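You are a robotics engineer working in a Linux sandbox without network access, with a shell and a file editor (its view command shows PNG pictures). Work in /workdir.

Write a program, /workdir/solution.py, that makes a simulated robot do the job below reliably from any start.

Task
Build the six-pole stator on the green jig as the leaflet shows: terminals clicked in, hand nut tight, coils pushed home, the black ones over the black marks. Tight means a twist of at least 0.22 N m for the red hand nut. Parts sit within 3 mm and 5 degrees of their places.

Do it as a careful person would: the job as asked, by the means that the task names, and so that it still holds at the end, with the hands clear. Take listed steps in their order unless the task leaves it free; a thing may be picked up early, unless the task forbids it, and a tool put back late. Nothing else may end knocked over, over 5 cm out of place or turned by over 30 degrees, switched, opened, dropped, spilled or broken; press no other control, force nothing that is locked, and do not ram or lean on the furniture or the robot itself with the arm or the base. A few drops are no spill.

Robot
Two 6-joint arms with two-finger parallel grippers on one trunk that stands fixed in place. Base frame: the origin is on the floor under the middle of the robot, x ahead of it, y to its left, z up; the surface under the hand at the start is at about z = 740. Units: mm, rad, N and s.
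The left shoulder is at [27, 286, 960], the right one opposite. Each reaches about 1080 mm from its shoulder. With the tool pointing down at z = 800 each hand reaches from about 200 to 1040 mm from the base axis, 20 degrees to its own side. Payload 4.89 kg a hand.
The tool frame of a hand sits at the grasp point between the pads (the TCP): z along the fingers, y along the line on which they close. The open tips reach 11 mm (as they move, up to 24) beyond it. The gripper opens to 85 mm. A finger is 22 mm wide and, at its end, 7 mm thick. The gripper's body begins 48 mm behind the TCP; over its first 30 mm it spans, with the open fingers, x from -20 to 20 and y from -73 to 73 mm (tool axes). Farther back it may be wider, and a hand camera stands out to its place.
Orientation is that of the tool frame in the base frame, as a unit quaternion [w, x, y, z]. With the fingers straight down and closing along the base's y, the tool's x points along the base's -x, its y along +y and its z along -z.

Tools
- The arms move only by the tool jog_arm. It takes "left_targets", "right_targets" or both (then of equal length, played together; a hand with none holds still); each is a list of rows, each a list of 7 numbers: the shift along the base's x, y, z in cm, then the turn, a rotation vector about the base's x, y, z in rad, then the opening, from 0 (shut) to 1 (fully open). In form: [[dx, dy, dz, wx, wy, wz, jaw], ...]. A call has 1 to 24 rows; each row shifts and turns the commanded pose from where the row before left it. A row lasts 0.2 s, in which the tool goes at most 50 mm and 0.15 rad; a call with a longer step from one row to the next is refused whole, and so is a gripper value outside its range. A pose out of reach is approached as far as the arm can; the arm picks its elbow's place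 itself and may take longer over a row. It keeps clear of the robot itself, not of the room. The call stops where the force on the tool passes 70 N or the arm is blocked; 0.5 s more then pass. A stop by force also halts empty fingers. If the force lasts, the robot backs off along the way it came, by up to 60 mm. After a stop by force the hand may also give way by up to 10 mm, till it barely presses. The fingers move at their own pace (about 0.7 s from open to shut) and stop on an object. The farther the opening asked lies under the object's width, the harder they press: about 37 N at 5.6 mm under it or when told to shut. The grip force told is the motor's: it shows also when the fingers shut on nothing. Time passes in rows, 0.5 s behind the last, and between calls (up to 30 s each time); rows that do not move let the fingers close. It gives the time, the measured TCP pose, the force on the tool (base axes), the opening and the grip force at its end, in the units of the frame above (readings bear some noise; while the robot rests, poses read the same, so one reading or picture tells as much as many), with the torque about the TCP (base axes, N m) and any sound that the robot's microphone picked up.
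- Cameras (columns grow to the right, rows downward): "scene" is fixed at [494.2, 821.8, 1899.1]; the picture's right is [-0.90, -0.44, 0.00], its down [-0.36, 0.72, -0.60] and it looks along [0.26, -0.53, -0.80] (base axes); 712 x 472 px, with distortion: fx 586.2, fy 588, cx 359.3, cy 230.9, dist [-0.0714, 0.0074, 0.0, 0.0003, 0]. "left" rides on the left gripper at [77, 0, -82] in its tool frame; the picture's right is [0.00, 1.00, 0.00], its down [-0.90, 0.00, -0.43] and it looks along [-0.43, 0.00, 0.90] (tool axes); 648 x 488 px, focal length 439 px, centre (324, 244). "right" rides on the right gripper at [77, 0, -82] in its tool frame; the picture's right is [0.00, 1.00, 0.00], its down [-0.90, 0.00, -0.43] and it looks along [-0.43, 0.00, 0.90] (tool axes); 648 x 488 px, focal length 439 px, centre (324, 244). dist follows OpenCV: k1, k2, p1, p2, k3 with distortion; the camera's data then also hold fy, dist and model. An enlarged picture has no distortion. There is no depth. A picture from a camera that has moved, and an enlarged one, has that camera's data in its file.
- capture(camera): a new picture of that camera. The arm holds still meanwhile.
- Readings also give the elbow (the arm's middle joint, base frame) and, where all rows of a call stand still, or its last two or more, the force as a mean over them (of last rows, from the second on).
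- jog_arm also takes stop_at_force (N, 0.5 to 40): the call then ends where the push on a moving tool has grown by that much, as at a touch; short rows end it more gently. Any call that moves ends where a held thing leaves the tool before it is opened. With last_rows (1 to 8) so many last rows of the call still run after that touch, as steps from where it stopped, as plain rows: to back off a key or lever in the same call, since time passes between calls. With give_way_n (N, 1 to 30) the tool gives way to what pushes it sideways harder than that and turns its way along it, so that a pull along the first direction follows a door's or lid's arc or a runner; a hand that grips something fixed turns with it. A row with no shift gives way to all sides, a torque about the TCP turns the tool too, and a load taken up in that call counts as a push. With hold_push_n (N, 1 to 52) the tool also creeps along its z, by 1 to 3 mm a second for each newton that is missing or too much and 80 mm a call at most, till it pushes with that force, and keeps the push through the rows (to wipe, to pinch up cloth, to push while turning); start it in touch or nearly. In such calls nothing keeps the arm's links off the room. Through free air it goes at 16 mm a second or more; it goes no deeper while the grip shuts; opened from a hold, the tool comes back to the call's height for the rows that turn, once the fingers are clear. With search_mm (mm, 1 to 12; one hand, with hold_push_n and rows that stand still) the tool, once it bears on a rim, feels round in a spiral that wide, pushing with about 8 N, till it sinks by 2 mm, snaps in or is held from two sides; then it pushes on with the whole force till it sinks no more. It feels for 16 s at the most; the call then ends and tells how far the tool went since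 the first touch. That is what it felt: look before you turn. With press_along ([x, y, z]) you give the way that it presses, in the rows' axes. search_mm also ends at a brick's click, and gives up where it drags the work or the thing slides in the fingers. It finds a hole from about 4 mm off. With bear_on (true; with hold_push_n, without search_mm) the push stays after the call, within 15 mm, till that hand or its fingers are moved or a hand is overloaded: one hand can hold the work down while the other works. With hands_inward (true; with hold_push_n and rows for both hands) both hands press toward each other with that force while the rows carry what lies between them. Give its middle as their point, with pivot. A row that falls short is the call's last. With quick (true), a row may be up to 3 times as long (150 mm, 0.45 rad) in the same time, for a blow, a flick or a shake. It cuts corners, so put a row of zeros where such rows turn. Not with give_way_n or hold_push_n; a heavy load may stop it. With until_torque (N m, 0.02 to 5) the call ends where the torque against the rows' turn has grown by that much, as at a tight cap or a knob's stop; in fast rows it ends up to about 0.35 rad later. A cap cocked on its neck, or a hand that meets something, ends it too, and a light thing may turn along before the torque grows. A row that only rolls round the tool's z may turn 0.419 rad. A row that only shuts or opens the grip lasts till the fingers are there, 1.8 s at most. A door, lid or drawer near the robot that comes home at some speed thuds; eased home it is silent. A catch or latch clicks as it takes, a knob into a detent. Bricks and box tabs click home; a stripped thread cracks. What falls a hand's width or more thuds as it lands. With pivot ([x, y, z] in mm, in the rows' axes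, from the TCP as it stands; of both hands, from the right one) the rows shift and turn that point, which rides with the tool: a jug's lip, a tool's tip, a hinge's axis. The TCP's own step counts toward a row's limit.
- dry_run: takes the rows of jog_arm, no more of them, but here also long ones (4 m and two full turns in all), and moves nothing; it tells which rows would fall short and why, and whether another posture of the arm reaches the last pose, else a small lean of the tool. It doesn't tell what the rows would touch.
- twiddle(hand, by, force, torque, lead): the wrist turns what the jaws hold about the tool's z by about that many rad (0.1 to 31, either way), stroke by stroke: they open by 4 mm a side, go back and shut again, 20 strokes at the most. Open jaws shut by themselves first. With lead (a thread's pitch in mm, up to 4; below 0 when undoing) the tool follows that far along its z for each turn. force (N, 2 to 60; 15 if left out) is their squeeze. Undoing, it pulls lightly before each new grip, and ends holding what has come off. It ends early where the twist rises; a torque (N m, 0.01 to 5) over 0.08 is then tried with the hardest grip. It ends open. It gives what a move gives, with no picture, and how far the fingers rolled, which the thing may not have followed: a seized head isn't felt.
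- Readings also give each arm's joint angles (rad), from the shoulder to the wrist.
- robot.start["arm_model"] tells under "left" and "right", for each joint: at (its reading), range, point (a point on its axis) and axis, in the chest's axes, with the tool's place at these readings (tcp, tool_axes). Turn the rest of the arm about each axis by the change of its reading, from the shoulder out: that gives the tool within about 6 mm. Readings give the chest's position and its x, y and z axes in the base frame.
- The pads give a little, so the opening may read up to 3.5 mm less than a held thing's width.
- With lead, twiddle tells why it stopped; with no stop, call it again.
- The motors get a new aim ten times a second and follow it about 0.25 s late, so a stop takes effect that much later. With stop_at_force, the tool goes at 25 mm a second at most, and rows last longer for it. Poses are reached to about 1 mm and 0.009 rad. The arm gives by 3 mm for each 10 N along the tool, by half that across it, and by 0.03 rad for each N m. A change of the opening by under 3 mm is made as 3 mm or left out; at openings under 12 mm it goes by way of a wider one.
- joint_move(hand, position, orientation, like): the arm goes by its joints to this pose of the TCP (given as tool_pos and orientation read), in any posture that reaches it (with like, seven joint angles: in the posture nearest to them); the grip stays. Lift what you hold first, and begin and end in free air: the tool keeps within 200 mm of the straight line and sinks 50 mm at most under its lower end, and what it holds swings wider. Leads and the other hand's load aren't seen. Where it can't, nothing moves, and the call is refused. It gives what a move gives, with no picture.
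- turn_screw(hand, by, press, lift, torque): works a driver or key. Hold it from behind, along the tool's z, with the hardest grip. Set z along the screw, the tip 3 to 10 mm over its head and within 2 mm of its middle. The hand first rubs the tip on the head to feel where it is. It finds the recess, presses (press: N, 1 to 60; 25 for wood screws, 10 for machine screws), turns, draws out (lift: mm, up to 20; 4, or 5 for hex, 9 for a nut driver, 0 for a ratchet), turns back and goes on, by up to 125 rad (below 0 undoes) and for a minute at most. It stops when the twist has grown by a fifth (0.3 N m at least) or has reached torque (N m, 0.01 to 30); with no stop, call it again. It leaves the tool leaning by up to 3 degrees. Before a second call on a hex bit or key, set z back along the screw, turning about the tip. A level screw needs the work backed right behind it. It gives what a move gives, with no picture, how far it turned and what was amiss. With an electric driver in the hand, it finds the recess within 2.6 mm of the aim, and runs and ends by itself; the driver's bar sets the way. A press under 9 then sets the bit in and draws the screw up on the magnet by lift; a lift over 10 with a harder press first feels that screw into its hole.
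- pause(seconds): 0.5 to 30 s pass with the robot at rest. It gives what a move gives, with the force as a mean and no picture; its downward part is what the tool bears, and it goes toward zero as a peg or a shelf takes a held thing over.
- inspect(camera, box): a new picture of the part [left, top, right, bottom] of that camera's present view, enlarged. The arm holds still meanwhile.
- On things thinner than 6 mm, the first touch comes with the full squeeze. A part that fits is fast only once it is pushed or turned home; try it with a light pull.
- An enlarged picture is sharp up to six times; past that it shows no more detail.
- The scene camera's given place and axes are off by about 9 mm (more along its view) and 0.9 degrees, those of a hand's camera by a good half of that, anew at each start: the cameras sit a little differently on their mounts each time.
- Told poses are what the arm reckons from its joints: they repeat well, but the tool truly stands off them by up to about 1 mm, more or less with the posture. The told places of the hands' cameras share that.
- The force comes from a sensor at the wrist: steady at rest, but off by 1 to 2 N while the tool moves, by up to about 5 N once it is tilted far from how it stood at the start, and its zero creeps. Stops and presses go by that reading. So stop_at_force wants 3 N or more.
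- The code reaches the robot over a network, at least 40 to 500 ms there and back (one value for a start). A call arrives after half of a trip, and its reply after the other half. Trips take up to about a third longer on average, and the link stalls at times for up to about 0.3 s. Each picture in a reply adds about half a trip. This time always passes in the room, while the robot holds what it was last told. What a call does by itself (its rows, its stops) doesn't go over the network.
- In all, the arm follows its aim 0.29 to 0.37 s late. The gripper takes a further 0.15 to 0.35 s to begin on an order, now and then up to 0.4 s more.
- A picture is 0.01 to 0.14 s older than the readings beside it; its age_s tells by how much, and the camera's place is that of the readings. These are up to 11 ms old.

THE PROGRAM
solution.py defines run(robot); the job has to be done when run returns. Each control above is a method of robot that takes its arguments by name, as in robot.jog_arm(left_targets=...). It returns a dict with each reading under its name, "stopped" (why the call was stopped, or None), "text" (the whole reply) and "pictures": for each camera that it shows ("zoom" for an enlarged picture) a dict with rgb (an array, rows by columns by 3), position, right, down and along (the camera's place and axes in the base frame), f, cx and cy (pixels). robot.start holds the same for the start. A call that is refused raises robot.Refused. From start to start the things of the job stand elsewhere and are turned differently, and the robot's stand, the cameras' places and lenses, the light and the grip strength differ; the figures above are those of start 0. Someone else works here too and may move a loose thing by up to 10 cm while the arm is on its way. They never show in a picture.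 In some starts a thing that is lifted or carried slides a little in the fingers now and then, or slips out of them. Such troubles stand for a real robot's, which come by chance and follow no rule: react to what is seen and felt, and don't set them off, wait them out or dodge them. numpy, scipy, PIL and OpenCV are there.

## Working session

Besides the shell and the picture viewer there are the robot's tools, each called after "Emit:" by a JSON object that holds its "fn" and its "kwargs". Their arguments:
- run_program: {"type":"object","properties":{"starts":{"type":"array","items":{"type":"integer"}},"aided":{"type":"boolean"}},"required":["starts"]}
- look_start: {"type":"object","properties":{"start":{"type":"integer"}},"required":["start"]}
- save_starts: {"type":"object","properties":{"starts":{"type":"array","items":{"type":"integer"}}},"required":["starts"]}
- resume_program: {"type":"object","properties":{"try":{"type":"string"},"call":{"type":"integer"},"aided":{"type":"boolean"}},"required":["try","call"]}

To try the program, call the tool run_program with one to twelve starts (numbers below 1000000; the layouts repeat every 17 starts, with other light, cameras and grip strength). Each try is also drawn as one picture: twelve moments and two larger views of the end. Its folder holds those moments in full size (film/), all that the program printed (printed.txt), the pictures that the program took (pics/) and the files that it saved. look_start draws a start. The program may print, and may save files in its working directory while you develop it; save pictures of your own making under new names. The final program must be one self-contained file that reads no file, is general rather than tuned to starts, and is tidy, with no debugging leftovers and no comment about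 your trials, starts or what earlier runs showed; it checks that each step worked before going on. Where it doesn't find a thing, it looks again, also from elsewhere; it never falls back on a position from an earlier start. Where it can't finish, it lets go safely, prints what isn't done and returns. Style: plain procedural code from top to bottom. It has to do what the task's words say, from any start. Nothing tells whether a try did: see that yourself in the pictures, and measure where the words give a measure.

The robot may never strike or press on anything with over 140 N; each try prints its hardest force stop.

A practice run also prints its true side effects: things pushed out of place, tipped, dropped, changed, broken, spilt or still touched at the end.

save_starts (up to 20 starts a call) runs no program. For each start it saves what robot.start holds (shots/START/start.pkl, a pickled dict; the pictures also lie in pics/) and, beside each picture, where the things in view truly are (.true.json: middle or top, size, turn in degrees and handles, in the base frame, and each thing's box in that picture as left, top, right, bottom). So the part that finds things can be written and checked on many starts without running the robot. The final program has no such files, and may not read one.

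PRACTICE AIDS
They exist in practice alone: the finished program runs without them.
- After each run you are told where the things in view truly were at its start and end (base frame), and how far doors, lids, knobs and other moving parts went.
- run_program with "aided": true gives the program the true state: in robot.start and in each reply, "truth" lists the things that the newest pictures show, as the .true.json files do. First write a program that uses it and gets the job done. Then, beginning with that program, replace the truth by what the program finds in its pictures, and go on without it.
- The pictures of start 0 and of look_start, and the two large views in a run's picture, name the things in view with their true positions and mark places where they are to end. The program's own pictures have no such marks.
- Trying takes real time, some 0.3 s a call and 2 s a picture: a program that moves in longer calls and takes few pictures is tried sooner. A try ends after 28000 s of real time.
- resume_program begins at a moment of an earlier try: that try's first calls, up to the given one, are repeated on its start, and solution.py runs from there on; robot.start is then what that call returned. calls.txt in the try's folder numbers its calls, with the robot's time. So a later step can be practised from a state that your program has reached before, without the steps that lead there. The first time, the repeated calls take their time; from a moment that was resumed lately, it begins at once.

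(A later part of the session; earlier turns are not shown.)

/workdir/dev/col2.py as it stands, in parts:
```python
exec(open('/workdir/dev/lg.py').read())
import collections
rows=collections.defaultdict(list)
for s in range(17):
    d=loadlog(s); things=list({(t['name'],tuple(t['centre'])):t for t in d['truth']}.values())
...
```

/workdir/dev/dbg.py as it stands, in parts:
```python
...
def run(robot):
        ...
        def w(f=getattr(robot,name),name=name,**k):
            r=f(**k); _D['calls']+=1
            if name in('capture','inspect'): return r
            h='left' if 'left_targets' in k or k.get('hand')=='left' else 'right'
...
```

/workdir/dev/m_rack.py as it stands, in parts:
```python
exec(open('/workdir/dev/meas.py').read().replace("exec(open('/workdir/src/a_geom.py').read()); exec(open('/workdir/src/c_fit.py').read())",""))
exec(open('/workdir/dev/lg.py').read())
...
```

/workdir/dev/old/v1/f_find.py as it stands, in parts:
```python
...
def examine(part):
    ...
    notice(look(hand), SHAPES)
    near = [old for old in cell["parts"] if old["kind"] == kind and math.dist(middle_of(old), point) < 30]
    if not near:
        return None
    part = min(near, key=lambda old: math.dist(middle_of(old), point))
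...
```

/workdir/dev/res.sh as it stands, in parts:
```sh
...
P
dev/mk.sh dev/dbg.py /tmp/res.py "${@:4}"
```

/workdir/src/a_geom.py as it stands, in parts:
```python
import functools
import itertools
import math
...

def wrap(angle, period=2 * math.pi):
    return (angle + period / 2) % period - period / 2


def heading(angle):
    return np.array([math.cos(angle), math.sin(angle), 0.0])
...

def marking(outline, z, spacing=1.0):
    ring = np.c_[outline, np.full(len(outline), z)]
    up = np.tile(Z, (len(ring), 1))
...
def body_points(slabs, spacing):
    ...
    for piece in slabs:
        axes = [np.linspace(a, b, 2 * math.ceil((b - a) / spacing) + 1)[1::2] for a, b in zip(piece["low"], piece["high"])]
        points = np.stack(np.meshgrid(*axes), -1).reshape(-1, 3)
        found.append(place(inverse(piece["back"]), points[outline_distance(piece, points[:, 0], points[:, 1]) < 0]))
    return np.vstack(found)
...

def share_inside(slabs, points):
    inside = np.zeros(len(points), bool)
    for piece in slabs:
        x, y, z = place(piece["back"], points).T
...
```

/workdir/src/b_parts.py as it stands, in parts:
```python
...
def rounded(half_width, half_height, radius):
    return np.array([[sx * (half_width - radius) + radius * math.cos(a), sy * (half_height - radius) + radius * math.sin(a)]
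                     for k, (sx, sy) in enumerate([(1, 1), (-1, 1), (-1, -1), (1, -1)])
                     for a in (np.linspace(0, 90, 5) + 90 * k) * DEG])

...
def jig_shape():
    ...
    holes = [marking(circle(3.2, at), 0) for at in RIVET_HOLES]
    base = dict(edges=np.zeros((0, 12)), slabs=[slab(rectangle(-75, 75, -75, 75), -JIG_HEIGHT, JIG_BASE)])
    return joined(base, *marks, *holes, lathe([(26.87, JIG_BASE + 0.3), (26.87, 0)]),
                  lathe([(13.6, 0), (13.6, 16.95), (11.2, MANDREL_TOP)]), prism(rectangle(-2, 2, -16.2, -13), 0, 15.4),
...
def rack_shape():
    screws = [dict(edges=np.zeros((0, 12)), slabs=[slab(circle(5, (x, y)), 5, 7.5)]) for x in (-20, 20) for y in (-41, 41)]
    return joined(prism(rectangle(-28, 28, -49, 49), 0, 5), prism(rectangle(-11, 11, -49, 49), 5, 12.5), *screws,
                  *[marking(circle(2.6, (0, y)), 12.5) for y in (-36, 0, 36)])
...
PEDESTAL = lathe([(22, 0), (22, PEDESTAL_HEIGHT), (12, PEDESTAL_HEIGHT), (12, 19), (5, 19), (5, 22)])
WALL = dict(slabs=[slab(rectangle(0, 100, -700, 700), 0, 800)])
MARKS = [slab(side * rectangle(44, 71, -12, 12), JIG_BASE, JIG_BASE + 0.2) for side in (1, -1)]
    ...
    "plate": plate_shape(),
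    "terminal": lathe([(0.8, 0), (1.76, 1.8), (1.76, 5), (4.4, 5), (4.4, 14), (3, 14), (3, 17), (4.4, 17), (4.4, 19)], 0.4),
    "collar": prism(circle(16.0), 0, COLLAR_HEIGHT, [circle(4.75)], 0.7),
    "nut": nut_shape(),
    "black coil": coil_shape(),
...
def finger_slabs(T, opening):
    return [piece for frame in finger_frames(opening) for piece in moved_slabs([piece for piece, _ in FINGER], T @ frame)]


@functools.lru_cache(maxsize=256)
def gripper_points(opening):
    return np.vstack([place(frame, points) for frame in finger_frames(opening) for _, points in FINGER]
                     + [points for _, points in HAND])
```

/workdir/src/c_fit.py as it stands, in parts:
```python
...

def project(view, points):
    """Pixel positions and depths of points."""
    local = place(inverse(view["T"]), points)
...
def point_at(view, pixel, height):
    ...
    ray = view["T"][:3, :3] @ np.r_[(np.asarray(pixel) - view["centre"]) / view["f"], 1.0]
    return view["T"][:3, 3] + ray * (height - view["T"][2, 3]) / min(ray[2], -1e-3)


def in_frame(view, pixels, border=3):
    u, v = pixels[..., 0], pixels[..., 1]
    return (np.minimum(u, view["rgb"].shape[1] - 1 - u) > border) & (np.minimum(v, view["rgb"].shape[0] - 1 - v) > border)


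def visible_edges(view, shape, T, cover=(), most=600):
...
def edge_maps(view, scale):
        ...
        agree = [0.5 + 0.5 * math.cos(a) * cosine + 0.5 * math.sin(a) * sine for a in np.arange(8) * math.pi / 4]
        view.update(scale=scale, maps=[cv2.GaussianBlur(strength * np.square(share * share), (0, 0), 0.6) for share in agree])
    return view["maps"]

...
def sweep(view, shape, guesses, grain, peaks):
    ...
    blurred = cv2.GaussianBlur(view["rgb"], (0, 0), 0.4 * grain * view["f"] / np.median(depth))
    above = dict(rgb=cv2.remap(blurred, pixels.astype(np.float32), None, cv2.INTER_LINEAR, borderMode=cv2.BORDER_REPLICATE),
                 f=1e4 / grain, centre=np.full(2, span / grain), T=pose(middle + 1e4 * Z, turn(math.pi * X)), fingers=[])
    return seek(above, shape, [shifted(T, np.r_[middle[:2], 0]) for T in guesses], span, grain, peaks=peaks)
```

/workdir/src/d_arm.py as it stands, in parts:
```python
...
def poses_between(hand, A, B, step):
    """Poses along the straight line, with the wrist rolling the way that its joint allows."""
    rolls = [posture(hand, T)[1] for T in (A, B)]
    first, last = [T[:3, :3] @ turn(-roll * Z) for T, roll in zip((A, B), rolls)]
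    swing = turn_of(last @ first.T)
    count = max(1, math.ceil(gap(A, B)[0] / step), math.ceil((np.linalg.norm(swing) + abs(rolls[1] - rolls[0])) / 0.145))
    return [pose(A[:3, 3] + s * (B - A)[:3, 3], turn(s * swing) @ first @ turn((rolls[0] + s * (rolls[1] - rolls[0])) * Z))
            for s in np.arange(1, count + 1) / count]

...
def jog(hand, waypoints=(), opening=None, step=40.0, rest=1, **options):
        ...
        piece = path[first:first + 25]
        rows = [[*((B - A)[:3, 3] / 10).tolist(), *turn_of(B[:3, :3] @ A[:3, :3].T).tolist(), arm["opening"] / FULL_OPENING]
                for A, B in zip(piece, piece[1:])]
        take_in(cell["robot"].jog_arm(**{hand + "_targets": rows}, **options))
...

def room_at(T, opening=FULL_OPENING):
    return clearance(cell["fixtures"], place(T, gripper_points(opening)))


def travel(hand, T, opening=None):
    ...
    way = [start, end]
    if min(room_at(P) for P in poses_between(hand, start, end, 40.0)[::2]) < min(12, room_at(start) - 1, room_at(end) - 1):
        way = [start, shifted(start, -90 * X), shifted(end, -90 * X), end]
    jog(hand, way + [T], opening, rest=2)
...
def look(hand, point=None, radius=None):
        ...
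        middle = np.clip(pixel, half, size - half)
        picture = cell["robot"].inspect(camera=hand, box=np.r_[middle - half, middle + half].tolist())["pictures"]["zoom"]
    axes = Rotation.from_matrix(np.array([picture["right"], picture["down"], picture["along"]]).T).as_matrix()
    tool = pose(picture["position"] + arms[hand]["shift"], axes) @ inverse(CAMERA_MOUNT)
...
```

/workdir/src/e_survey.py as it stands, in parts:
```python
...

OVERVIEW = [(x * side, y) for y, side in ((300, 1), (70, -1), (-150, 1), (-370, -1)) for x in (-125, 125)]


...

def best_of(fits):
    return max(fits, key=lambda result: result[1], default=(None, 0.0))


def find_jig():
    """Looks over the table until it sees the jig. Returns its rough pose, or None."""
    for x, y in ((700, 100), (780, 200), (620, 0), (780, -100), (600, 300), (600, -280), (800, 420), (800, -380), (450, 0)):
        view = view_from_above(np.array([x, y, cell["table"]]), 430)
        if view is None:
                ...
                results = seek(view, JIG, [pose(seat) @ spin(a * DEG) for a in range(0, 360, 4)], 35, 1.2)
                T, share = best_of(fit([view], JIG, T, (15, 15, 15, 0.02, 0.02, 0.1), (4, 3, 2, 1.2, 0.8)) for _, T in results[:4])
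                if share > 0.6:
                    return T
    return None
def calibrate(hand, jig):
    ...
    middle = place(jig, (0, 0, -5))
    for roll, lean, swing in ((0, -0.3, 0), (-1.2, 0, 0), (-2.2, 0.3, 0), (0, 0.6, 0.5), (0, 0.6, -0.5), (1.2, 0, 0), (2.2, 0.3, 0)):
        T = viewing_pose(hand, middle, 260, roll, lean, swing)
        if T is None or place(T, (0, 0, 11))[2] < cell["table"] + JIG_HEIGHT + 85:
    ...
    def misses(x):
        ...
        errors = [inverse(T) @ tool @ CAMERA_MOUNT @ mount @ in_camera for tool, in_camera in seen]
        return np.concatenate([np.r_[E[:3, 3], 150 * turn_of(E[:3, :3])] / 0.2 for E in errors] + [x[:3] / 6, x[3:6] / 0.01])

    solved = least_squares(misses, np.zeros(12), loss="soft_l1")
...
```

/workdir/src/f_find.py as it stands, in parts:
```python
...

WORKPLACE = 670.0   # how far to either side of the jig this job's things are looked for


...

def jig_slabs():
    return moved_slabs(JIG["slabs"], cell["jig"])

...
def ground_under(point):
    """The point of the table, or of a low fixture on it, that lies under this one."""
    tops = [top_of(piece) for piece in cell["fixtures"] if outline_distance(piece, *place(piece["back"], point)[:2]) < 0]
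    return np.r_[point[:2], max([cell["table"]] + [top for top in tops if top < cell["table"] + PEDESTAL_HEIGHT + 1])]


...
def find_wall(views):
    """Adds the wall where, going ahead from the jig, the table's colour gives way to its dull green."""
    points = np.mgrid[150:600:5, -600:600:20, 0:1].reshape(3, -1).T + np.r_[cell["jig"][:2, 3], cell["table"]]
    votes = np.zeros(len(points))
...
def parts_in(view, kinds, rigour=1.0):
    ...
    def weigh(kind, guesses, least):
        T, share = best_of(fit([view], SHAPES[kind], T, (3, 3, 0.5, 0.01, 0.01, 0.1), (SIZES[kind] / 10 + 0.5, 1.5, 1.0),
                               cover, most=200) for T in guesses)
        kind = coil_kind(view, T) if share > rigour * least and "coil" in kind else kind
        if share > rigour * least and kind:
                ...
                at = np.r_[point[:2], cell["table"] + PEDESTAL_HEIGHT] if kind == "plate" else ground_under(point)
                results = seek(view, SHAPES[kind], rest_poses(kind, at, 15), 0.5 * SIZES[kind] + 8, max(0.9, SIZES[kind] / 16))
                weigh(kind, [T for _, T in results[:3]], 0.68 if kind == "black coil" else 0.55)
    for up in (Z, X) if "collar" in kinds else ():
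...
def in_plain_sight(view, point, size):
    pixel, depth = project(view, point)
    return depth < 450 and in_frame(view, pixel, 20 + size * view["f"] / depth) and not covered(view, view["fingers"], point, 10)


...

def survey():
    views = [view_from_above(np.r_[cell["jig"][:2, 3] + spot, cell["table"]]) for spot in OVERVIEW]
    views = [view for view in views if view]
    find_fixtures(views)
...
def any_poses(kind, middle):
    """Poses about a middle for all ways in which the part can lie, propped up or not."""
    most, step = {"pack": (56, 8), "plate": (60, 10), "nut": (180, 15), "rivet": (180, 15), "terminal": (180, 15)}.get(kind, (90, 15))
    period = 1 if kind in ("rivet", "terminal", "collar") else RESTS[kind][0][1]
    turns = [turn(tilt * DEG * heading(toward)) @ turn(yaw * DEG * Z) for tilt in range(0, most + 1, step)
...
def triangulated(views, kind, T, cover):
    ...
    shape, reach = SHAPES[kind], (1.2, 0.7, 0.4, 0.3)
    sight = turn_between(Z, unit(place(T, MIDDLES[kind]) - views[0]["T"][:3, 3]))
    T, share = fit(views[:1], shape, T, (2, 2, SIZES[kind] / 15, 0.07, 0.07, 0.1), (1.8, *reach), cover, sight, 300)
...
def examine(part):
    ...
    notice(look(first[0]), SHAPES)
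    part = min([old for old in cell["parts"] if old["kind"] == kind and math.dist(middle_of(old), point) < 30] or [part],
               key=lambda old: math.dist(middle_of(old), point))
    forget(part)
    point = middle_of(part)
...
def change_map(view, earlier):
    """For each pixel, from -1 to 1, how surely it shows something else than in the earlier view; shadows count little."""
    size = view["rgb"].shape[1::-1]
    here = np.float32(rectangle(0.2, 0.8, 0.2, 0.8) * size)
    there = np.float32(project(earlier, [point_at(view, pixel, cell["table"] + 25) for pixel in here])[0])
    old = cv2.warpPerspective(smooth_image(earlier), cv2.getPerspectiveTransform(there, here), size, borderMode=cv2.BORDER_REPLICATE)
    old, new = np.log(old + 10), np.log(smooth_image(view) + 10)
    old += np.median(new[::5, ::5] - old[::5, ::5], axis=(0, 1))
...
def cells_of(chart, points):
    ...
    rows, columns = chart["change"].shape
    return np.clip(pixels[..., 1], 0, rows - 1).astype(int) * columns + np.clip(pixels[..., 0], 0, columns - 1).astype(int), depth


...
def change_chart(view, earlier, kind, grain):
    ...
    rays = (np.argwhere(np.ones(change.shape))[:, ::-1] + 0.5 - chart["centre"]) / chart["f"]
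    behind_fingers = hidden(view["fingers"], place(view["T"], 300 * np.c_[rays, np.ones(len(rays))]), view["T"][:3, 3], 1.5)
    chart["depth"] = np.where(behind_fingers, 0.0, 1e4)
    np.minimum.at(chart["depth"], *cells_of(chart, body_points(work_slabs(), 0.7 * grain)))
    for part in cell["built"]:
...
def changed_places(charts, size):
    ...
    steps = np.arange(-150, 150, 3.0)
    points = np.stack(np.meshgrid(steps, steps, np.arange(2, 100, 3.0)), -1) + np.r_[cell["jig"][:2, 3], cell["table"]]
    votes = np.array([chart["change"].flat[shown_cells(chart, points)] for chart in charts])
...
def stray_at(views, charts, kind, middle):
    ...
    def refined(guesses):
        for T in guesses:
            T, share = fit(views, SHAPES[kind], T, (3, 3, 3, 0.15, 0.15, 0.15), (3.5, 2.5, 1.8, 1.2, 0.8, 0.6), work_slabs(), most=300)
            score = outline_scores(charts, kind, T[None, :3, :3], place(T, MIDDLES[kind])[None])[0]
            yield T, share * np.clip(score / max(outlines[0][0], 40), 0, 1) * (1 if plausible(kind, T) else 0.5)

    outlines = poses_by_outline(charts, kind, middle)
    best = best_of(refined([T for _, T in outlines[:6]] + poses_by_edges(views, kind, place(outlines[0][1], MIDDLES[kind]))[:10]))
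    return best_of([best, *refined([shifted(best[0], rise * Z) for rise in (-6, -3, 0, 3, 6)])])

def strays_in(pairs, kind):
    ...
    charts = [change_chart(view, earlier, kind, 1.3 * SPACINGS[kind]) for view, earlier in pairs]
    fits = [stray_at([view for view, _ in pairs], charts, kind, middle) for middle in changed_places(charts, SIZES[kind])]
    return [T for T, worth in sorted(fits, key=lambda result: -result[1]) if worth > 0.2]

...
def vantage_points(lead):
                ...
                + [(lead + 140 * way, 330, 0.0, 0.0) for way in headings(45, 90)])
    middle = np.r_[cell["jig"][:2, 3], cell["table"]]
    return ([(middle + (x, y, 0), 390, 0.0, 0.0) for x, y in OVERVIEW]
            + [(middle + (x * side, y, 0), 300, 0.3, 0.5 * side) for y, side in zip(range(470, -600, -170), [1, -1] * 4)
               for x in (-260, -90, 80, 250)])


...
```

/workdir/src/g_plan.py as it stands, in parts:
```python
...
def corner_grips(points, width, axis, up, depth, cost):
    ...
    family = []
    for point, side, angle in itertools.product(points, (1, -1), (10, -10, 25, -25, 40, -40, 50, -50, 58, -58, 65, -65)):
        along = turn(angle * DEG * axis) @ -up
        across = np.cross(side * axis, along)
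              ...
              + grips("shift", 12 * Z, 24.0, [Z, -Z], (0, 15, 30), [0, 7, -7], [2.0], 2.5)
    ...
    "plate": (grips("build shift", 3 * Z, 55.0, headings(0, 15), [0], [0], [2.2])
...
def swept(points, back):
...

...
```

```bash
cd /workdir && cat > /tmp/tidy1.py <<'E'
exec(open('/workdir/dev/edit2.py').read())
import re
f='src/a_geom.py'
sub(f,'import functools\n','''"""Builds the six-pole stator on the green jig.

The hand cameras find the jig and the parts by matching the edges of their known shapes. The parts go on in the
leaflet's order: packs, rivets, plate, terminals, collar, nut, black coils, copper coils. Each is looked at in the
fingers, slid on by feel and looked at in its seat. A part that was moved or dropped is searched for and taken anew.
"""

import functools
''')
sub(f,'''def wrap(angle, period=2 * math.pi):
    return (angle + period / 2) % period - period / 2


''','')
sub(f,'''        axes = [np.linspace(a, b, 2 * math.ceil((b - a) / spacing) + 1)[1::2] for a, b in zip(piece["low"], piece["high"])]
''','''        axes = [np.linspace(a, b, 2 * math.ceil((b - a) / spacing) + 1)[1::2]
                for a, b in zip(piece["low"], piece["high"])]
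''')
sub(f,'''def marking(outline, z, spacing=1.0):
''','''def bulk(outline, z0, z1):
    """A prism that is in the way, but whose edges aren't looked for."""
    return dict(edges=np.zeros((0, 12)), slabs=[slab(outline, z0, z1)])


def marking(outline, z, spacing=1.0):
    """An outline drawn on a level face."""
''')
sub(f,'''def share_inside(slabs, points):
''','''def share_inside(slabs, points):
    """The share of the points that lie inside the slabs."""
''')
f='src/b_parts.py'
sub(f,'''    return np.array([[sx * (half_width - radius) + radius * math.cos(a), sy * (half_height - radius) + radius * math.sin(a)]
''','''    return np.array([[sx * (half_width - radius) + radius * math.cos(a),
                      sy * (half_height - radius) + radius * math.sin(a)]
''')
sub(f,'''    base = dict(edges=np.zeros((0, 12)), slabs=[slab(rectangle(-75, 75, -75, 75), -JIG_HEIGHT, JIG_BASE)])
''','''    base = bulk(rectangle(-75, 75, -75, 75), -JIG_HEIGHT, JIG_BASE)
''')
sub(f,'''    screws = [dict(edges=np.zeros((0, 12)), slabs=[slab(circle(5, (x, y)), 5, 7.5)]) for x in (-20, 20) for y in (-41, 41)]
''','''    screws = [bulk(circle(5, (x, y)), 5, 7.5) for x in (-20, 20) for y in (-41, 41)]
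''')
sub(f,'''WALL = dict(slabs=[slab(rectangle(0, 100, -700, 700), 0, 800)])''','''WALL = bulk(rectangle(0, 100, -700, 700), 0, 800)''')
sub(f,'''    "terminal": lathe([(0.8, 0), (1.76, 1.8), (1.76, 5), (4.4, 5), (4.4, 14), (3, 14), (3, 17), (4.4, 17), (4.4, 19)], 0.4),
''','''    "terminal": lathe([(0.8, 0), (1.76, 1.8), (1.76, 5), (4.4, 5), (4.4, 14),
                       (3, 14), (3, 17), (4.4, 17), (4.4, 19)], 0.4),
''')
sub(f,'''    return [piece for frame in finger_frames(opening) for piece in moved_slabs([piece for piece, _ in FINGER], T @ frame)]
''','''    slabs = [piece for piece, _ in FINGER]
    return [piece for frame in finger_frames(opening) for piece in moved_slabs(slabs, T @ frame)]
''')
sub(f,'''def gripper_points(opening):
''','''def gripper_points(opening):
    """Points on the fingers, the hand and its camera, in the tool's frame."""
''')
f='src/c_fit.py'
sub(f,'''def project(view, points):
''','''def eye_of(view):
    return view["T"][:3, 3]


def project(view, points):
''')
sub(f,'''    u, v = pixels[..., 0], pixels[..., 1]
    return (np.minimum(u, view["rgb"].shape[1] - 1 - u) > border) & (np.minimum(v, view["rgb"].shape[0] - 1 - v) > border)
''','''    u, v = pixels[..., 0], pixels[..., 1]
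    rows, columns = view["rgb"].shape[:2]
    return (np.minimum(u, columns - 1 - u) > border) & (np.minimum(v, rows - 1 - v) > border)
''')
sub(f,'''        view.update(scale=scale, maps=[cv2.GaussianBlur(strength * np.square(share * share), (0, 0), 0.6) for share in agree])
''','''        maps = [cv2.GaussianBlur(strength * np.square(share * share), (0, 0), 0.6) for share in agree]
        view.update(scale=scale, maps=maps)
''')
sub(f,'''    above = dict(rgb=cv2.remap(blurred, pixels.astype(np.float32), None, cv2.INTER_LINEAR, borderMode=cv2.BORDER_REPLICATE),
                 f=1e4 / grain, centre=np.full(2, span / grain), T=pose(middle + 1e4 * Z, turn(math.pi * X)), fingers=[])
''','''    redrawn = cv2.remap(blurred, pixels.astype(np.float32), None, cv2.INTER_LINEAR, borderMode=cv2.BORDER_REPLICATE)
    above = dict(rgb=redrawn, f=1e4 / grain, centre=np.full(2, span / grain),
                 T=pose(middle + 1e4 * Z, turn(math.pi * X)), fingers=[])
''')
f='src/d_arm.py'
sub(f,'''    rolls = [posture(hand, T)[1] for T in (A, B)]
    first, last = [T[:3, :3] @ turn(-roll * Z) for T, roll in zip((A, B), rolls)]
    swing = turn_of(last @ first.T)
    count = max(1, math.ceil(gap(A, B)[0] / step), math.ceil((np.linalg.norm(swing) + abs(rolls[1] - rolls[0])) / 0.145))
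    return [pose(A[:3, 3] + s * (B - A)[:3, 3], turn(s * swing) @ first @ turn((rolls[0] + s * (rolls[1] - rolls[0])) * Z))
''','''    rolls = [posture(hand, T)[1] for T in (A, B)]
    first, last = [T[:3, :3] @ turn(-roll * Z) for T, roll in zip((A, B), rolls)]
    swing, roll = turn_of(last @ first.T), rolls[1] - rolls[0]
    count = max(1, math.ceil(gap(A, B)[0] / step), math.ceil((np.linalg.norm(swing) + abs(roll)) / 0.145))
    return [pose(A[:3, 3] + s * (B - A)[:3, 3], turn(s * swing) @ first @ turn((rolls[0] + s * roll) * Z))
''')
sub(f,'''        rows = [[*((B - A)[:3, 3] / 10).tolist(), *turn_of(B[:3, :3] @ A[:3, :3].T).tolist(), arm["opening"] / FULL_OPENING]
''','''        rows = [np.r_[(B - A)[:3, 3] / 10, turn_of(B[:3, :3] @ A[:3, :3].T), arm["opening"] / FULL_OPENING].tolist()
''')
sub(f,'''    if min(room_at(P) for P in poses_between(hand, start, end, 40.0)[::2]) < min(12, room_at(start) - 1, room_at(end) - 1):
''','''    room = min(room_at(P) for P in poses_between(hand, start, end, 40.0)[::2])
    if room < min(12, room_at(start) - 1, room_at(end) - 1):
''')
sub(f,'''        picture = cell["robot"].inspect(camera=hand, box=np.r_[middle - half, middle + half].tolist())["pictures"]["zoom"]
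''','''        box = np.r_[middle - half, middle + half].tolist()
        picture = cell["robot"].inspect(camera=hand, box=box)["pictures"]["zoom"]
''')
sub(f,'''def room_at(T, opening=FULL_OPENING):
    return clearance(cell["fixtures"], place(T, gripper_points(opening)))
''','''def room_at(T):
    """How far the open gripper is from the fixtures at this pose."""
    return clearance(cell["fixtures"], place(T, gripper_points(FULL_OPENING)))
''')
f='src/e_survey.py'
sub(f,'''OVERVIEW = [(x * side, y) for y, side in ((300, 1), (70, -1), (-150, 1), (-370, -1)) for x in (-125, 125)]
''','''# Spots of the table to look at for the jig, and the camera's roll, lean and swing for the views all round it.
TABLE_SPOTS = [(700, 100), (780, 200), (620, 0), (780, -100), (600, 300), (600, -280), (800, 420), (800, -380),
               (450, 0)]
ROUND_VIEWS = [(0, -0.3, 0), (-1.2, 0, 0), (-2.2, 0.3, 0), (0, 0.6, 0.5), (0, 0.6, -0.5), (1.2, 0, 0), (2.2, 0.3, 0)]
''')
sub(f,'''    for x, y in ((700, 100), (780, 200), (620, 0), (780, -100), (600, 300), (600, -280), (800, 420), (800, -380), (450, 0)):
''','''    for x, y in TABLE_SPOTS:
''')
sub(f,'''                T, share = best_of(fit([view], JIG, T, (15, 15, 15, 0.02, 0.02, 0.1), (4, 3, 2, 1.2, 0.8)) for _, T in results[:4])
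''','''                T, share = best_of(fit([view], JIG, T, (15, 15, 15, 0.02, 0.02, 0.1), (4, 3, 2, 1.2, 0.8))
                                   for _, T in results[:4])
''')
sub(f,'''    for roll, lean, swing in ((0, -0.3, 0), (-1.2, 0, 0), (-2.2, 0.3, 0), (0, 0.6, 0.5), (0, 0.6, -0.5), (1.2, 0, 0), (2.2, 0.3, 0)):
''','''    for roll, lean, swing in ROUND_VIEWS:
''')
sub(f,'''        return np.concatenate([np.r_[E[:3, 3], 150 * turn_of(E[:3, :3])] / 0.2 for E in errors] + [x[:3] / 6, x[3:6] / 0.01])
''','''        errors = [np.r_[E[:3, 3], 150 * turn_of(E[:3, :3])] / 0.2 for E in errors]
        return np.concatenate(errors + [x[:3] / 6, x[3:6] / 0.01])
''')
sub(f,'''def best_of(fits):
''','''def best_of(fits):
    """Of pairs of pose and share, the one with the largest share."""
''')
f='src/f_find.py'
sub(f,'''WORKPLACE = 670.0   # how far to either side of the jig this job's things are looked for
''','''# How far to either side of the jig this job's things are looked for, and the spots about it that are looked at first.
WORKPLACE = 670.0
OVERVIEW = [(x * side, y) for y, side in ((300, 1), (70, -1), (-150, 1), (-370, -1)) for x in (-125, 125)]
''')
sub(f,'''    tops = [top_of(piece) for piece in cell["fixtures"] if outline_distance(piece, *place(piece["back"], point)[:2]) < 0]
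''','''    tops = [top_of(piece) for piece in cell["fixtures"]
            if outline_distance(piece, *place(piece["back"], point)[:2]) < 0]
''')
sub(f,'''        T, share = best_of(fit([view], SHAPES[kind], T, (3, 3, 0.5, 0.01, 0.01, 0.1), (SIZES[kind] / 10 + 0.5, 1.5, 1.0),
                               cover, most=200) for T in guesses)
''','''        spread, reach = (3, 3, 0.5, 0.01, 0.01, 0.1), (SIZES[kind] / 10 + 0.5, 1.5, 1.0)
        T, share = best_of(fit([view], SHAPES[kind], T, spread, reach, cover, most=200) for T in guesses)
''')
sub(f,'''                results = seek(view, SHAPES[kind], rest_poses(kind, at, 15), 0.5 * SIZES[kind] + 8, max(0.9, SIZES[kind] / 16))
''','''                span, grain = 0.5 * SIZES[kind] + 8, max(0.9, SIZES[kind] / 16)
                results = seek(view, SHAPES[kind], rest_poses(kind, at, 15), span, grain)
''')
sub(f,'''    return depth < 450 and in_frame(view, pixel, 20 + size * view["f"] / depth) and not covered(view, view["fingers"], point, 10)
''','''    return (depth < 450 and in_frame(view, pixel, 20 + size * view["f"] / depth)
            and not covered(view, view["fingers"], point, 10))
''')
sub(f,'''    most, step = {"pack": (56, 8), "plate": (60, 10), "nut": (180, 15), "rivet": (180, 15), "terminal": (180, 15)}.get(kind, (90, 15))
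''','''    most = {"pack": 56, "plate": 60, "nut": 180, "rivet": 180, "terminal": 180}.get(kind, 90)
    step = {"pack": 8, "plate": 10}.get(kind, 15)
''')
sub(f,'''    part = min([old for old in cell["parts"] if old["kind"] == kind and math.dist(middle_of(old), point) < 30] or [part],
               key=lambda old: math.dist(middle_of(old), point))
''','''    near = [old for old in cell["parts"] if old["kind"] == kind and math.dist(middle_of(old), point) < 30]
    part = min(near, key=lambda old: math.dist(middle_of(old), point), default=part)
''')
sub(f,'''    """For each pixel, from -1 to 1, how surely it shows something else than in the earlier view; shadows count little."""
''','''    """For each pixel, from -1 to 1, how surely it has changed since the earlier view; shadows count little."""
''')
sub(f,'''    old = cv2.warpPerspective(smooth_image(earlier), cv2.getPerspectiveTransform(there, here), size, borderMode=cv2.BORDER_REPLICATE)
''','''    warp = cv2.getPerspectiveTransform(there, here)
    old = cv2.warpPerspective(smooth_image(earlier), warp, size, borderMode=cv2.BORDER_REPLICATE)
''')
sub(f,'''    return np.clip(pixels[..., 1], 0, rows - 1).astype(int) * columns + np.clip(pixels[..., 0], 0, columns - 1).astype(int), depth
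''','''    row, column = np.clip(pixels[..., 1], 0, rows - 1).astype(int), np.clip(pixels[..., 0], 0, columns - 1).astype(int)
    return row * columns + column, depth
''')
sub(f,'''    behind_fingers = hidden(view["fingers"], place(view["T"], 300 * np.c_[rays, np.ones(len(rays))]), view["T"][:3, 3], 1.5)
    chart["depth"] = np.where(behind_fingers, 0.0, 1e4)
''','''    far_points = place(view["T"], 300 * np.c_[rays, np.ones(len(rays))])
    chart["depth"] = np.where(hidden(view["fingers"], far_points, view["T"][:3, 3], 1.5), 0.0, 1e4)
''')
sub(f,'''            T, share = fit(views, SHAPES[kind], T, (3, 3, 3, 0.15, 0.15, 0.15), (3.5, 2.5, 1.8, 1.2, 0.8, 0.6), work_slabs(), most=300)
''','''            T, share = fit(views, SHAPES[kind], T, (3, 3, 3, 0.15, 0.15, 0.15), (3.5, 2.5, 1.8, 1.2, 0.8, 0.6),
                           work_slabs(), most=300)
''')
sub(f,'''    best = best_of(refined([T for _, T in outlines[:6]] + poses_by_edges(views, kind, place(outlines[0][1], MIDDLES[kind]))[:10]))
''','''    by_edges = poses_by_edges(views, kind, place(outlines[0][1], MIDDLES[kind]))
    best = best_of(refined([T for _, T in outlines[:6]] + by_edges[:10]))
''')
sub(f,'''    fits = [stray_at([view for view, _ in pairs], charts, kind, middle) for middle in changed_places(charts, SIZES[kind])]
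''','''    views = [view for view, _ in pairs]
    fits = [stray_at(views, charts, kind, middle) for middle in changed_places(charts, SIZES[kind])]
''')
sub(f,'''def survey():
''','''def survey():
    """Looks over the table about the jig and lists the fixtures and the loose parts."""
''')
f='src/g_plan.py'
sub(f,'''    for point, side, angle in itertools.product(points, (1, -1), (10, -10, 25, -25, 40, -40, 50, -50, 58, -58, 65, -65)):
''','''    angles = (10, -10, 25, -25, 40, -40, 50, -50, 58, -58, 65, -65)
    for point, side, angle in itertools.product(points, (1, -1), angles):
''')
sub(f,'''              + corner_grips([6 * Z, 14 * Z], 5.0, Y, RIVET_UP, 2.0, 1.5) + corner_grips([22 * Z], 9.4, Y, RIVET_UP, 3.7, 1.5)),
''','''              + corner_grips([6 * Z, 14 * Z], 5.0, Y, RIVET_UP, 2.0, 1.5)
              + corner_grips([22 * Z], 9.4, Y, RIVET_UP, 3.7, 1.5)),
''')
sub(f,'''                 + corner_grips([7 * Z, 12 * Z, 17 * Z], 8.8, Y, X, 3.5, 1.0) + corner_grips([9.5 * Z], 19.0, Z, X, 3.5, 2.0)),
''','''                 + corner_grips([7 * Z, 12 * Z, 17 * Z], 8.8, Y, X, 3.5, 1.0)
                 + corner_grips([9.5 * Z], 19.0, Z, X, 3.5, 2.0)),
''')
sub(f,'''    return np.vstack([points + by for by in (0.15 * back, 0.35 * back, 0.65 * back, back, back + 20 * Z, back + 45 * Z)])
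''','''    shifts = (0.15 * back, 0.35 * back, 0.65 * back, back, back + 20 * Z, back + 45 * Z)
    return np.vstack([points + by for by in shifts])


def comes_free(points, back):
    """Whether a part with these points can be drawn back this way without catching on the work."""
    return clearance(work_slabs(), swept(points, back), 1.0) > min(-1.0, clearance(work_slabs(), points) - 0.5)
''')
sub(f,'''            if room > 0 and clearance(SHAPES[kind]["slabs"], place(inverse(T), points), 1.0) > 0.3:
                if not taking or clearance(work_slabs(), swept(body, back), 1.0) > min(-1.0, clearance(work_slabs(), body) - 0.5):
                    return dict(opening=opening, back=back, cost=max(0.0, 3 - room) / 3 + narrow + 0.3 * rank)
''','''            if (room > 0 and clearance(SHAPES[kind]["slabs"], place(inverse(T), points), 1.0) > 0.3
                    and (not taking or comes_free(body, back))):
                return dict(opening=opening, back=back, cost=max(0.0, 3 - room) / 3 + narrow + 0.3 * rank)
''')
sub(f,'''        gaps = [clearance(SHAPES[kind]["slabs"], place(grip["G"], gripper_points(grip["width"] + by)), 1.0) for by in (1, -3)]
''','''        gaps = [clearance(SHAPES[kind]["slabs"], place(grip["G"], gripper_points(grip["width"] + by)), 1.0)
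                for by in (1, -3)]
''')
sub(f,'''    return sum((np.linalg.norm(tools[..., :3, 3] - T[:3, 3], axis=-1) < 6) & (np.abs(tools[..., :3, 1] @ T[:3, 1]) > 0.95)
               for T in cell["failed"])
''','''    places, axes = tools[..., :3, 3], tools[..., :3, 1]
    return sum((np.linalg.norm(places - T[:3, 3], axis=-1) < 6) & (np.abs(axes @ T[:3, 1]) > 0.95)
               for T in cell["failed"])
''')
sub(f,'''    """Of these poses of a part, the one at which the hand holds it best by this grip, leaning by most degrees; or None."""
''','''    """The hand's best hold, by this grip, on a part at one of these poses, leaning under most degrees; or None."""
''')
sub(f,'''    kind, options = part["kind"], []
    for giver in HANDS:
''','''    kind, poses, options = part["kind"], part["T"] @ SYMMETRIES[part["kind"]], []
    for giver in HANDS:
''')
sub(f,'''best_hold(giver, kind, give, part["T"] @ SYMMETRIES[kind], around, 25, True)''','''best_hold(giver, kind, give, poses, around, 25, True)''')
sub(f,'''    spots = [np.r_[cell["jig"][:2, 3] + (x, y), cell["table"]] for x in (-150, -180, -210) for y in range(-240, 121, 30)]
''','''    spots = [beside_jig(x, y) for x in (-150, -180, -210) for y in range(-240, 121, 30)]
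''')
sub(f,'''    """The pose, turned thus, at which the shut fingertips, or one of the open ones, are low and just behind these points."""
''','''    """The pose, turned thus, that has the shut fingertips, or one of the open ones, low and just behind the points."""
''')
sub(f,'''    leans = [(0, toward) for toward in range(0, 90, 15)] + list(itertools.product((10, 22, 35, 47, 55, 63, 69), range(0, 360, 30)))
''','''    leans = [(0, toward) for toward in range(0, 90, 15)]
    leans += itertools.product((10, 22, 35, 47, 55, 63, 69), range(0, 360, 30))
''')
sub(f,'''    """Each push this way that has room and would move the part, with its cost; those that bring it into the open cost least."""
''','''    """Each push this way that has room and would move the part; those that bring it into the open cost least."""
''')
sub(f,'''    lengths = list(itertools.takewhile(lambda d: clearance(walls, points + way * (d - 2) + Z, 1.0) > touch, range(0, 45, 4)))
''','''    lengths = list(itertools.takewhile(lambda d: clearance(walls, points + way * (d - 2) + Z, 1.0) > touch,
                                       range(0, 45, 4)))
''')
sub(f,'''    for push in sorted((push for way in headings(0, 15) for push in pushes(part, way, around)), key=lambda push: push["cost"]):
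''','''    options = [push for way in headings(0, 15) for push in pushes(part, way, around)]
    for push in sorted(options, key=lambda push: push["cost"]):
''')
f='src/f_find.py'
sub(f,'''def jig_slabs():
''','''def beside_jig(x, y):
    """The point of the table that lies this far from the jig's middle."""
    return np.r_[cell["jig"][:2, 3] + (x, y), cell["table"]]


def jig_slabs():
''')
sub(f,'''reshape(3, -1).T + np.r_[cell["jig"][:2, 3], cell["table"]]''','''reshape(3, -1).T + beside_jig(0, 0)''')
sub(f,'''view_from_above(np.r_[cell["jig"][:2, 3] + spot, cell["table"]])''','''view_from_above(beside_jig(*spot))''')
sub(f,'''np.arange(2, 100, 3.0)), -1) + np.r_[cell["jig"][:2, 3], cell["table"]]''','''np.arange(2, 100, 3.0)), -1) + beside_jig(0, 0)''')
sub(f,'''    middle = np.r_[cell["jig"][:2, 3], cell["table"]]
    return ([(middle + (x, y, 0), 390, 0.0, 0.0) for x, y in OVERVIEW]
            + [(middle + (x * side, y, 0), 300, 0.3, 0.5 * side) for y, side in zip(range(470, -600, -170), [1, -1] * 4)
               for x in (-260, -90, 80, 250)])
''','''    return ([(beside_jig(x, y), 390, 0.0, 0.0) for x, y in OVERVIEW]
            + [(beside_jig(x * side, y), 300, 0.3, 0.5 * side) for y, side in zip(range(470, -600, -170), [1, -1] * 4)
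               for x in (-260, -90, 80, 250)])
''')
f='src/h_handle.py'
sub(f,'''        P, share = fit([view], SHAPES[kind], start, (2.0, 0.4, 1.5, 0.02, 0.08, 0.03), reach, work_slabs(), view["tool"][:3, :3])
''','''        spread = (2.0, 0.4, 1.5, 0.02, 0.08, 0.03)
        P, share = fit([view], SHAPES[kind], start, spread, reach, work_slabs(), view["tool"][:3, :3])
''')
sub(f,'''    """Sets down what a hand still holds: on a side on which it rests or, failing that, as it hangs in the upright hand."""
''','''    """Sets down what a hand still holds: on a side on which it rests or else as it hangs in the upright hand."""
''')
sub(f,'''            hold = arms[hand]["hold"]
            end = hold and best_hold(hand, kind, hold["grip"], set_down_poses(kind, up, free_spot(None)), surroundings(None, -3.0), 67)
            if end:
                set_down(kind, end)
''','''            if arms[hand]["hold"]:
                poses = set_down_poses(kind, up, free_spot(None))
                end = best_hold(hand, kind, arms[hand]["hold"]["grip"], poses, surroundings(None, -3.0), 67)
                if end:
                    set_down(kind, end)
''')
sub(f,'''        T, share = best_of(fit([view], SHAPES[kind], P, (1.5, 1.5, 1.5, 0.02, 0.02, 0.02), cover=fingers) for P in guesses + [T])
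''','''        T, share = best_of(fit([view], SHAPES[kind], P, (1.5, 1.5, 1.5, 0.02, 0.02, 0.02), cover=fingers)
                           for P in guesses + [T])
''')
f='src/i_build.py'
sub(f,'''    return ([step("pack", pose(k * PACK_HEIGHT * Z), 2.0''','''    def coil(kind, angle):
        return step(kind, spin(angle * DEG) @ pose((38, 0, STACK_TOP / 2)), 7.0, 25.0, X)

    return ([step("pack", pose(k * PACK_HEIGHT * Z), 2.0''')
sub(f,'''            + [step("copper coil" if angle % 180 else "black coil", spin(angle * DEG) @ pose((38, 0, STACK_TOP / 2)), 7.0, 25.0, X)
               for angle in (0, 180, 60, 120, 240, 300)])
''','''            + [coil("black coil", angle) for angle in (0, 180)]
            + [coil("copper coil", angle) for angle in (60, 120, 240, 300)])
''')
sub(f,'''    found, share = fit([view], shape, T, (1.0, 1.0, 0.5, 0.002, 0.002, 0.02 if base else 0.005), (1.6, 1.0, 0.6, 0.4, 0.3), cover)
''','''    spread = (1.0, 1.0, 0.5, 0.002, 0.002, 0.02 if base else 0.005)
    found, share = fit([view], shape, T, spread, (1.6, 1.0, 0.6, 0.4, 0.3), cover)
''')
sub(f,'''        if np.linalg.norm(np.cross(miss[:3, 3], variant[:3, :3].T @ step["way"])) < 1.2 and gap(miss, np.eye(4))[1] < 2.5 * DEG:
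''','''        aside = np.linalg.norm(np.cross(miss[:3, 3], variant[:3, :3].T @ step["way"]))
        if aside < 1.2 and gap(miss, np.eye(4))[1] < 2.5 * DEG:
''')
sub(f,'''    """How far the part is short of its seat and how askew, as the hand's camera sees it; None if it doesn't show there."""
''','''    """How far the part is short of its seat and how askew, as the hand's camera sees it; None if it doesn't show."""
''')
sub(f,'''    arms[hand]["hold"] = None
    for _ in range(5):
        take_in(cell["robot"].twiddle(hand=hand, by=31 * sense, lead=1.25 * sense, torque=NUT_TORQUE if sense > 0 else 1.0))
''','''    arms[hand]["hold"] = None
    torque = NUT_TORQUE if sense > 0 else 1.0
    for _ in range(5):
        take_in(cell["robot"].twiddle(hand=hand, by=31 * sense, lead=NUT_LEAD * sense, torque=torque))
''')
sub(f,'''NUT_TORQUE = 0.3
''','''NUT_TORQUE, NUT_LEAD = 0.3, 1.25

# For pressing a part down on its seat: the fingers' opening and the force.
PRESSES = {"pack": (62.0, 10.0), "rivet": (0.0, 12.0), "plate": (38.0, 10.0), "terminal": (0.0, 30.0),
           "collar": (14.0, 10.0)}
''')
sub(f,'''    fixed = surroundings()[0]
    options = [(clearance(fixed, place(T, gripper_points(opening)), 3.0) - 0.3 * abs(posture(hand, T)[1]) + (hand == "left"), hand, T)
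               for hand in HANDS for T in stances if reachable(hand, T) and reachable(hand, shifted(T, back))]
    _, hand, T = max(options, key=lambda option: option[0], default=(0, None, None))
''','''    def worth(option):
        room = clearance(surroundings()[0], place(option[1], gripper_points(opening)), 3.0)
        return room - 0.3 * abs(posture(*option)[1]) + (option[0] == "left")

    options = [(hand, T) for hand in HANDS for T in stances if reachable(hand, T) and reachable(hand, shifted(T, back))]
    hand, T = max(options, key=worth, default=(None, None))
''')
sub(f,'''    """Pushes a coil along its pole, with the fingers astride the pole, or another part down. Returns the hand or None."""
''','''    """Pushes a coil along its pole, fingers astride the pole, or another part down. Returns the hand or None."""
''')
sub(f,'''        top = POINTS[kind][:, 2].max()
        opening, force = {"pack": (62.0, 10.0), "plate": (38.0, 10.0), "collar": (14.0, 10.0), "rivet": (0.0, 12.0)}.get(kind, (0.0, 30.0))
        stances = [spin(a * DEG) @ pose((0, 0, top + tip_reach(opening)), DOWN) for a in range(30, 390, 60 if kind == "pack" else 30)]
''','''        opening, force = PRESSES[kind]
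        above = pose((0, 0, POINTS[kind][:, 2].max() + tip_reach(opening)), DOWN)
        stances = [spin(a * DEG) @ above for a in range(30, 390, 60 if kind == "pack" else 30)]
''')
sub(f,'''        if short < (2.5 if kind == "nut" else 1.5):
            return True
''','''        met_nothing = kind == "terminal" and short < 1.5 - beyond
        if short < (2.5 if kind == "nut" else 1.5) and not met_nothing:
            return True
''')
import glob
for f in glob.glob('src/[c-i]_*.py'):
    s=open(f).read()
    s=s.replace('return view["T"][:3, 3]\n','return VIEW_EYE\n') if f.endswith('c_fit.py') else s
    s=s.replace('view["T"][:3, 3]','eye_of(view)').replace('views[0]["T"][:3, 3]','eye_of(views[0])').replace('VIEW_EYE','view["T"][:3, 3]')
    open(f,'w').write(s)
E
python3 /tmp/tidy1.py && dev/mk.sh && awk 'length>120 {print FILENAME":"FNR": "$0}' src/*.py; grep -n "def eye_of" -A2 src/c_fit.py; grep -n "room_at(" src/*.py | cut -c1-140; grep -n "wrap(" dev/*.py | head -3
```

```text
7:def eye_of(view):
8-    return view["T"][:3, 3]
9-
src/d_arm.py:143:def room_at(T):
src/d_arm.py:155:    room = min(room_at(P) for P in poses_between(hand, start, end, 40.0)[::2])
src/d_arm.py:156:    if room < min(12, room_at(start) - 1, room_at(end) - 1):
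src/d_arm.py:206:        if reachable(hand, T, 0.97) and room_at(T) > 12 and height_of(T) > 60:
```

```bash
cd /workdir && cat > /tmp/tidy2.py <<'E'
exec(open('/workdir/dev/edit2.py').read())
sub('src/a_geom.py','import functools\n','import collections\nimport functools\n')
f='src/g_plan.py'
sub(f,'best = dict(hold, hand=hand, grip=grip, T=poses[k], cost=hold["cost"] + costs[k])','best = dict(hold, hand=hand, kind=kind, grip=grip, T=poses[k], cost=hold["cost"] + costs[k])')
f='src/h_handle.py'
sub(f,'''# Picking up, handing over and setting down. A hold names a hand, its grip,
# the opening that it needs and the pose T of the part.
''','''# Picking up, handing over and setting down. A hold names a hand, a kind of part
# and its pose T, the grip, and the opening and the way back that this needs.
''')
sub(f,'''def true_grip(hold, kind):
    """Looks at the part in the fingers. Returns the grip as it is, or None if the part doesn't show there."""
    hand, G = hold["hand"], hold["grip"]["G"]
''','''def true_grip(hold):
    """Looks at the part in the fingers. Returns the grip as it is, or None if the part doesn't show there."""
    hand, kind, G = hold["hand"], hold["kind"], hold["grip"]["G"]
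''')
sub(f,'def set_down(kind, hold):','def set_down(hold):')
sub(f,'seen = true_grip(hold, kind)','seen = true_grip(hold)')
sub(f,'cell["parts"].append(dict(kind=kind, T=hold["T"], share=1.01))','cell["parts"].append(dict(kind=hold["kind"], T=hold["T"], share=1.01))')
s=open(f).read()
a=s.index('def free_hands(kind):'); b=s.index('def hand_over(')
s=s[:a]+'''def free_hand(hand):
    """Sets down what the hand holds: on a side on which it rests or else as it hangs in the upright hand."""
    kind, grip, spot = arms[hand]["hold"]["kind"], arms[hand]["hold"]["grip"], free_spot(None)
    for up in SET_DOWN[kind] + [Z]:
        end = best_hold(hand, kind, grip, set_down_poses(kind, up, spot), surroundings(None, -3.0), 67)
        if end:
            set_down(end)
        if not arms[hand]["hold"]:
            return
    if travel(hand, pose(spot + 100 * Z, DOWN)):
        feel_to(hand, [pose(spot + 15 * Z, DOWN)], 4.0, 2.5)
        release(hand, opening_of(hand) + 13)
        move_by(hand, HOVER * Z)
        cell["lead"] = spot


def free_hands():
    for hand in HANDS:
        if arms[hand]["hold"]:
            free_hand(hand)


'''+s[b:]
open(f,'w').write(s)
sub(f,'''def hand_over(kind, give, meeting, take):
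    """Passes the part from one hand to the other. Returns whether the other has it."""
    giver, taker = give["hand"], take["hand"]
''','''def hand_over(give, meeting, take):
    """Passes the part from one hand to the other. Returns whether the other has it."""
    giver, taker, kind = give["hand"], take["hand"], give["kind"]
''')
sub(f,'held = true_grip(give, kind) if','held = true_grip(give) if')
f='src/i_build.py'
sub(f,'G = true_grip(hold, kind) if','G = true_grip(hold) if')
sub(f,'''hand_over(step["kind"], *how))''','''hand_over(*how))''')
sub(f,'''        set_down(step["kind"], how[1])''','''        set_down(how[1])''')
sub(f,'''        free_hands(step["kind"])
        if done:
            cell["built"].append(dict(kind=step["kind"], T=cell["jig"] @ step["seat"], step=step))
''','''        free_hands()
        if done:
            T = cell["jig"] @ step["seat"]
            cell["built"].append(dict(kind=step["kind"], T=T, step=step, snapped=cell["snapped"]))
''')
sub(f,'''            set_down(part["kind"], holds[1])
            free_hands(part["kind"])
''','''            set_down(holds[1])
            free_hands()
''')
sub(f,'''    """Finds a part for the step and builds it in, or moves it to where that can be done. Returns whether it sits."""
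''','''    """Finds a part for the step and builds it in, or moves it to where that can be done.

    Returns whether it sits, or None if there is no such part to be found.
    """
''')
s=open(f).read()
a=s.index('def build():')
s=s[:a]+'''def build():
    """Does the steps in their order, as far as it gets, and then checks the coils, which sit loosely, once more.

    The plate looks the same from both sides. If the first terminal won't click, the plate is upside down: it is
    taken off again and stood on its edge, leaning so that it comes to lie on its other face.
    """
    to_do, turn_overs = steps(), 0
    while len(cell["built"]) < len(to_do):
        step = to_do[len(cell["built"])]
        if step["kind"] == "nut":
            square_stack()
        if not do_step(step):
            return
        upside_down = step["kind"] == "terminal" and not cell["snapped"] and cell["built"][-2]["kind"] == "plate"
        if upside_down and turn_overs < 3 and undo_step(SET_DOWN["terminal"]):
            undo_step([unit([0, side, -0.45]) for side in (1, -1)])
            turn_overs += 1
    for coil in [part for part in cell["built"] if "coil" in part["kind"]]:
        if not finish(coil["step"], None):
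            cell["built"] = [part for part in cell["built"] if part is not coil]
            do_step(coil["step"])


def left_over():
    """What isn't done, in words."""
    missing = collections.Counter(step["kind"] for step in steps())
    missing -= collections.Counter(part["kind"] for part in cell["built"])
    loose = [part for part in cell["built"] if part["kind"] == "terminal" and not part["snapped"]]
    return [f"{count} x {kind} not fitted" for kind, count in missing.items()] + ["a terminal not clicked in"] * len(loose)


def run(robot):
    set_up(robot)
    try:
        if locate_jig():
            survey()
            build()
        else:
            print("The jig wasn't found.")
    except robot.Refused as refusal:
        print(f"A call was refused: {refusal}")
        free_hands()
    for hand in HANDS:
        park(hand)
    print("Not done: " + "; ".join(left_over()) if left_over() else "The stator is built.")
'''
s=s.replace('''    loose = [part for part in cell["built"] if part["kind"] == "terminal" and not part["snapped"]]
    return [f"{count} x {kind} not fitted" for kind, count in missing.items()] + ["a terminal not clicked in"] * len(loose)
''','''    loose = ["a terminal not clicked in" for part in cell["built"] if part["kind"] == "terminal" and not part["snapped"]]
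    return [f"{count} x {kind} not fitted" for kind, count in missing.items()] + loose
''').replace('''    loose = ["a terminal not clicked in" for part in cell["built"] if part["kind"] == "terminal" and not part["snapped"]]
    return [f"{count} x {kind} not fitted" for kind, count in missing.items()] + loose
''','''    return ([f"{count} x {kind} not fitted" for kind, count in missing.items()]
            + ["a terminal not clicked in" for part in cell["built"]
               if part["kind"] == "terminal" and not part["snapped"]])
''')
open(f,'w').write(s)
f='dev/dbg.py'
sub(f,"            r=f(**k); _D['calls']+=1\n","            try: r=f(**k)\n            except robot.Refused as e: _p('! refused',name,str(e)[:200]); raise\n            _D['calls']+=1\n")
E
python3 /tmp/tidy2.py && dev/mk.sh dev/dbg.py && awk 'length>120 {print FILENAME":"FNR": "$0}' src/*.py; grep -n "free_hands\|true_grip\|set_down(\|hand_over(" src/*.py dev/drop.py | cut -c1-150; python3 - <<'E'
import ast,builtins,re
s=open('/workdir/solution.py').read().split('# ---- development logging')[0]
import symtable
top=symtable.symtable(s,'s','exec')
glob={x.get_name() for x in top.get_symbols() if x.is_assigned() or x.is_imported() or x.is_namespace()}
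def walk(t):
    for x in t.get_symbols():
        if x.is_global() and x.is_referenced() and x.get_name() not in glob and not hasattr(builtins,x.get_name()): print('undefined',x.get_name(),'in',t.get_name())
        if t.get_type()=='function' and x.is_local() and not x.is_referenced() and not x.is_free() and x.get_name()!='_' and not any(x.get_name() in [y.get_name() for y in c.get_symbols()] for c in t.get_children()): print('unused',x.get_name(),'in',t.get_name())
    for c in t.get_children(): walk(c)
walk(top)
E
```

```text
src/h_handle.py:116:def true_grip(hold):
src/h_handle.py:124:def set_down(hold):
src/h_handle.py:129:    seen = true_grip(hold)
src/h_handle.py:146:            set_down(end)
src/h_handle.py:156:def free_hands():
src/h_handle.py:162:def hand_over(give, meeting, take):
src/h_handle.py:167:    held = true_grip(give) if arrived and holding(give) else None
src/i_build.py:52:    G = true_grip(hold) if arrived and holding(hold) else None
src/i_build.py:246:            return (len(how) == 2 or hand_over(*how)) and seat_part(step, how[-1])
src/i_build.py:247:        set_down(how[1])
src/i_build.py:259:        free_hands()
src/i_build.py:276:            set_down(holds[1])
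src/i_build.py:277:            free_hands()
src/i_build.py:327:        free_hands()
unused spacing in skin
unused sides in skin
unused back in moved_slabs
unused unit_circle in lathe
unused .0 in genexpr
unused .0 in genexpr
unused spacing in body_points
unused half_width in rounded
unused half_height in rounded
unused radius in rounded
unused sector in sixfold
unused spacing in block
unused opening in finger_frames
unused T in finger_slabs
unused slabs in finger_slabs
unused cosine in edge_maps
unused sine in edge_maps
unused .0 in genexpr
unused hand in poses_between
unused .0 in genexpr
unused .0 in genexpr
unused .0 in genexpr
unused seat in find_jig
unused .0 in genexpr
unused mount in misses
unused T in misses
unused blue in find_wall
unused facing in find_fixtures
unused .0 in genexpr
unused at in rest_poses
unused step in rest_poses
unused .0 in genexpr
unused height in sweep_for
unused .0 in genexpr
unused .0 in genexpr
unused parts in forget
unused .0 in genexpr
unused .0 in genexpr
unused middle in any_poses
unused period in any_poses
unused .0 in genexpr
unused .0 in genexpr
unused views in strays_in
unused .0 in genexpr
unused .0 in genexpr
unused .0 in genexpr
unused .0 in genexpr
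unused part in surroundings
unused points in swept
unused kind in suits
unused .0 in genexpr
unused .0 in genexpr
unused kind in set_down_poses
unused up in set_down_poses
unused spot in set_down_poses
unused .0 in genexpr
unused .0 in genexpr
unused slides in held_pose
unused .0 in genexpr
unused .0 in genexpr
unused .0 in genexpr
unused coil in steps
unused turns in seated_gap
unused .0 in genexpr
unused stances in take_stance
unused seat in press_home
unused above in press_home
unused .0 in genexpr
unused .0 in genexpr
```

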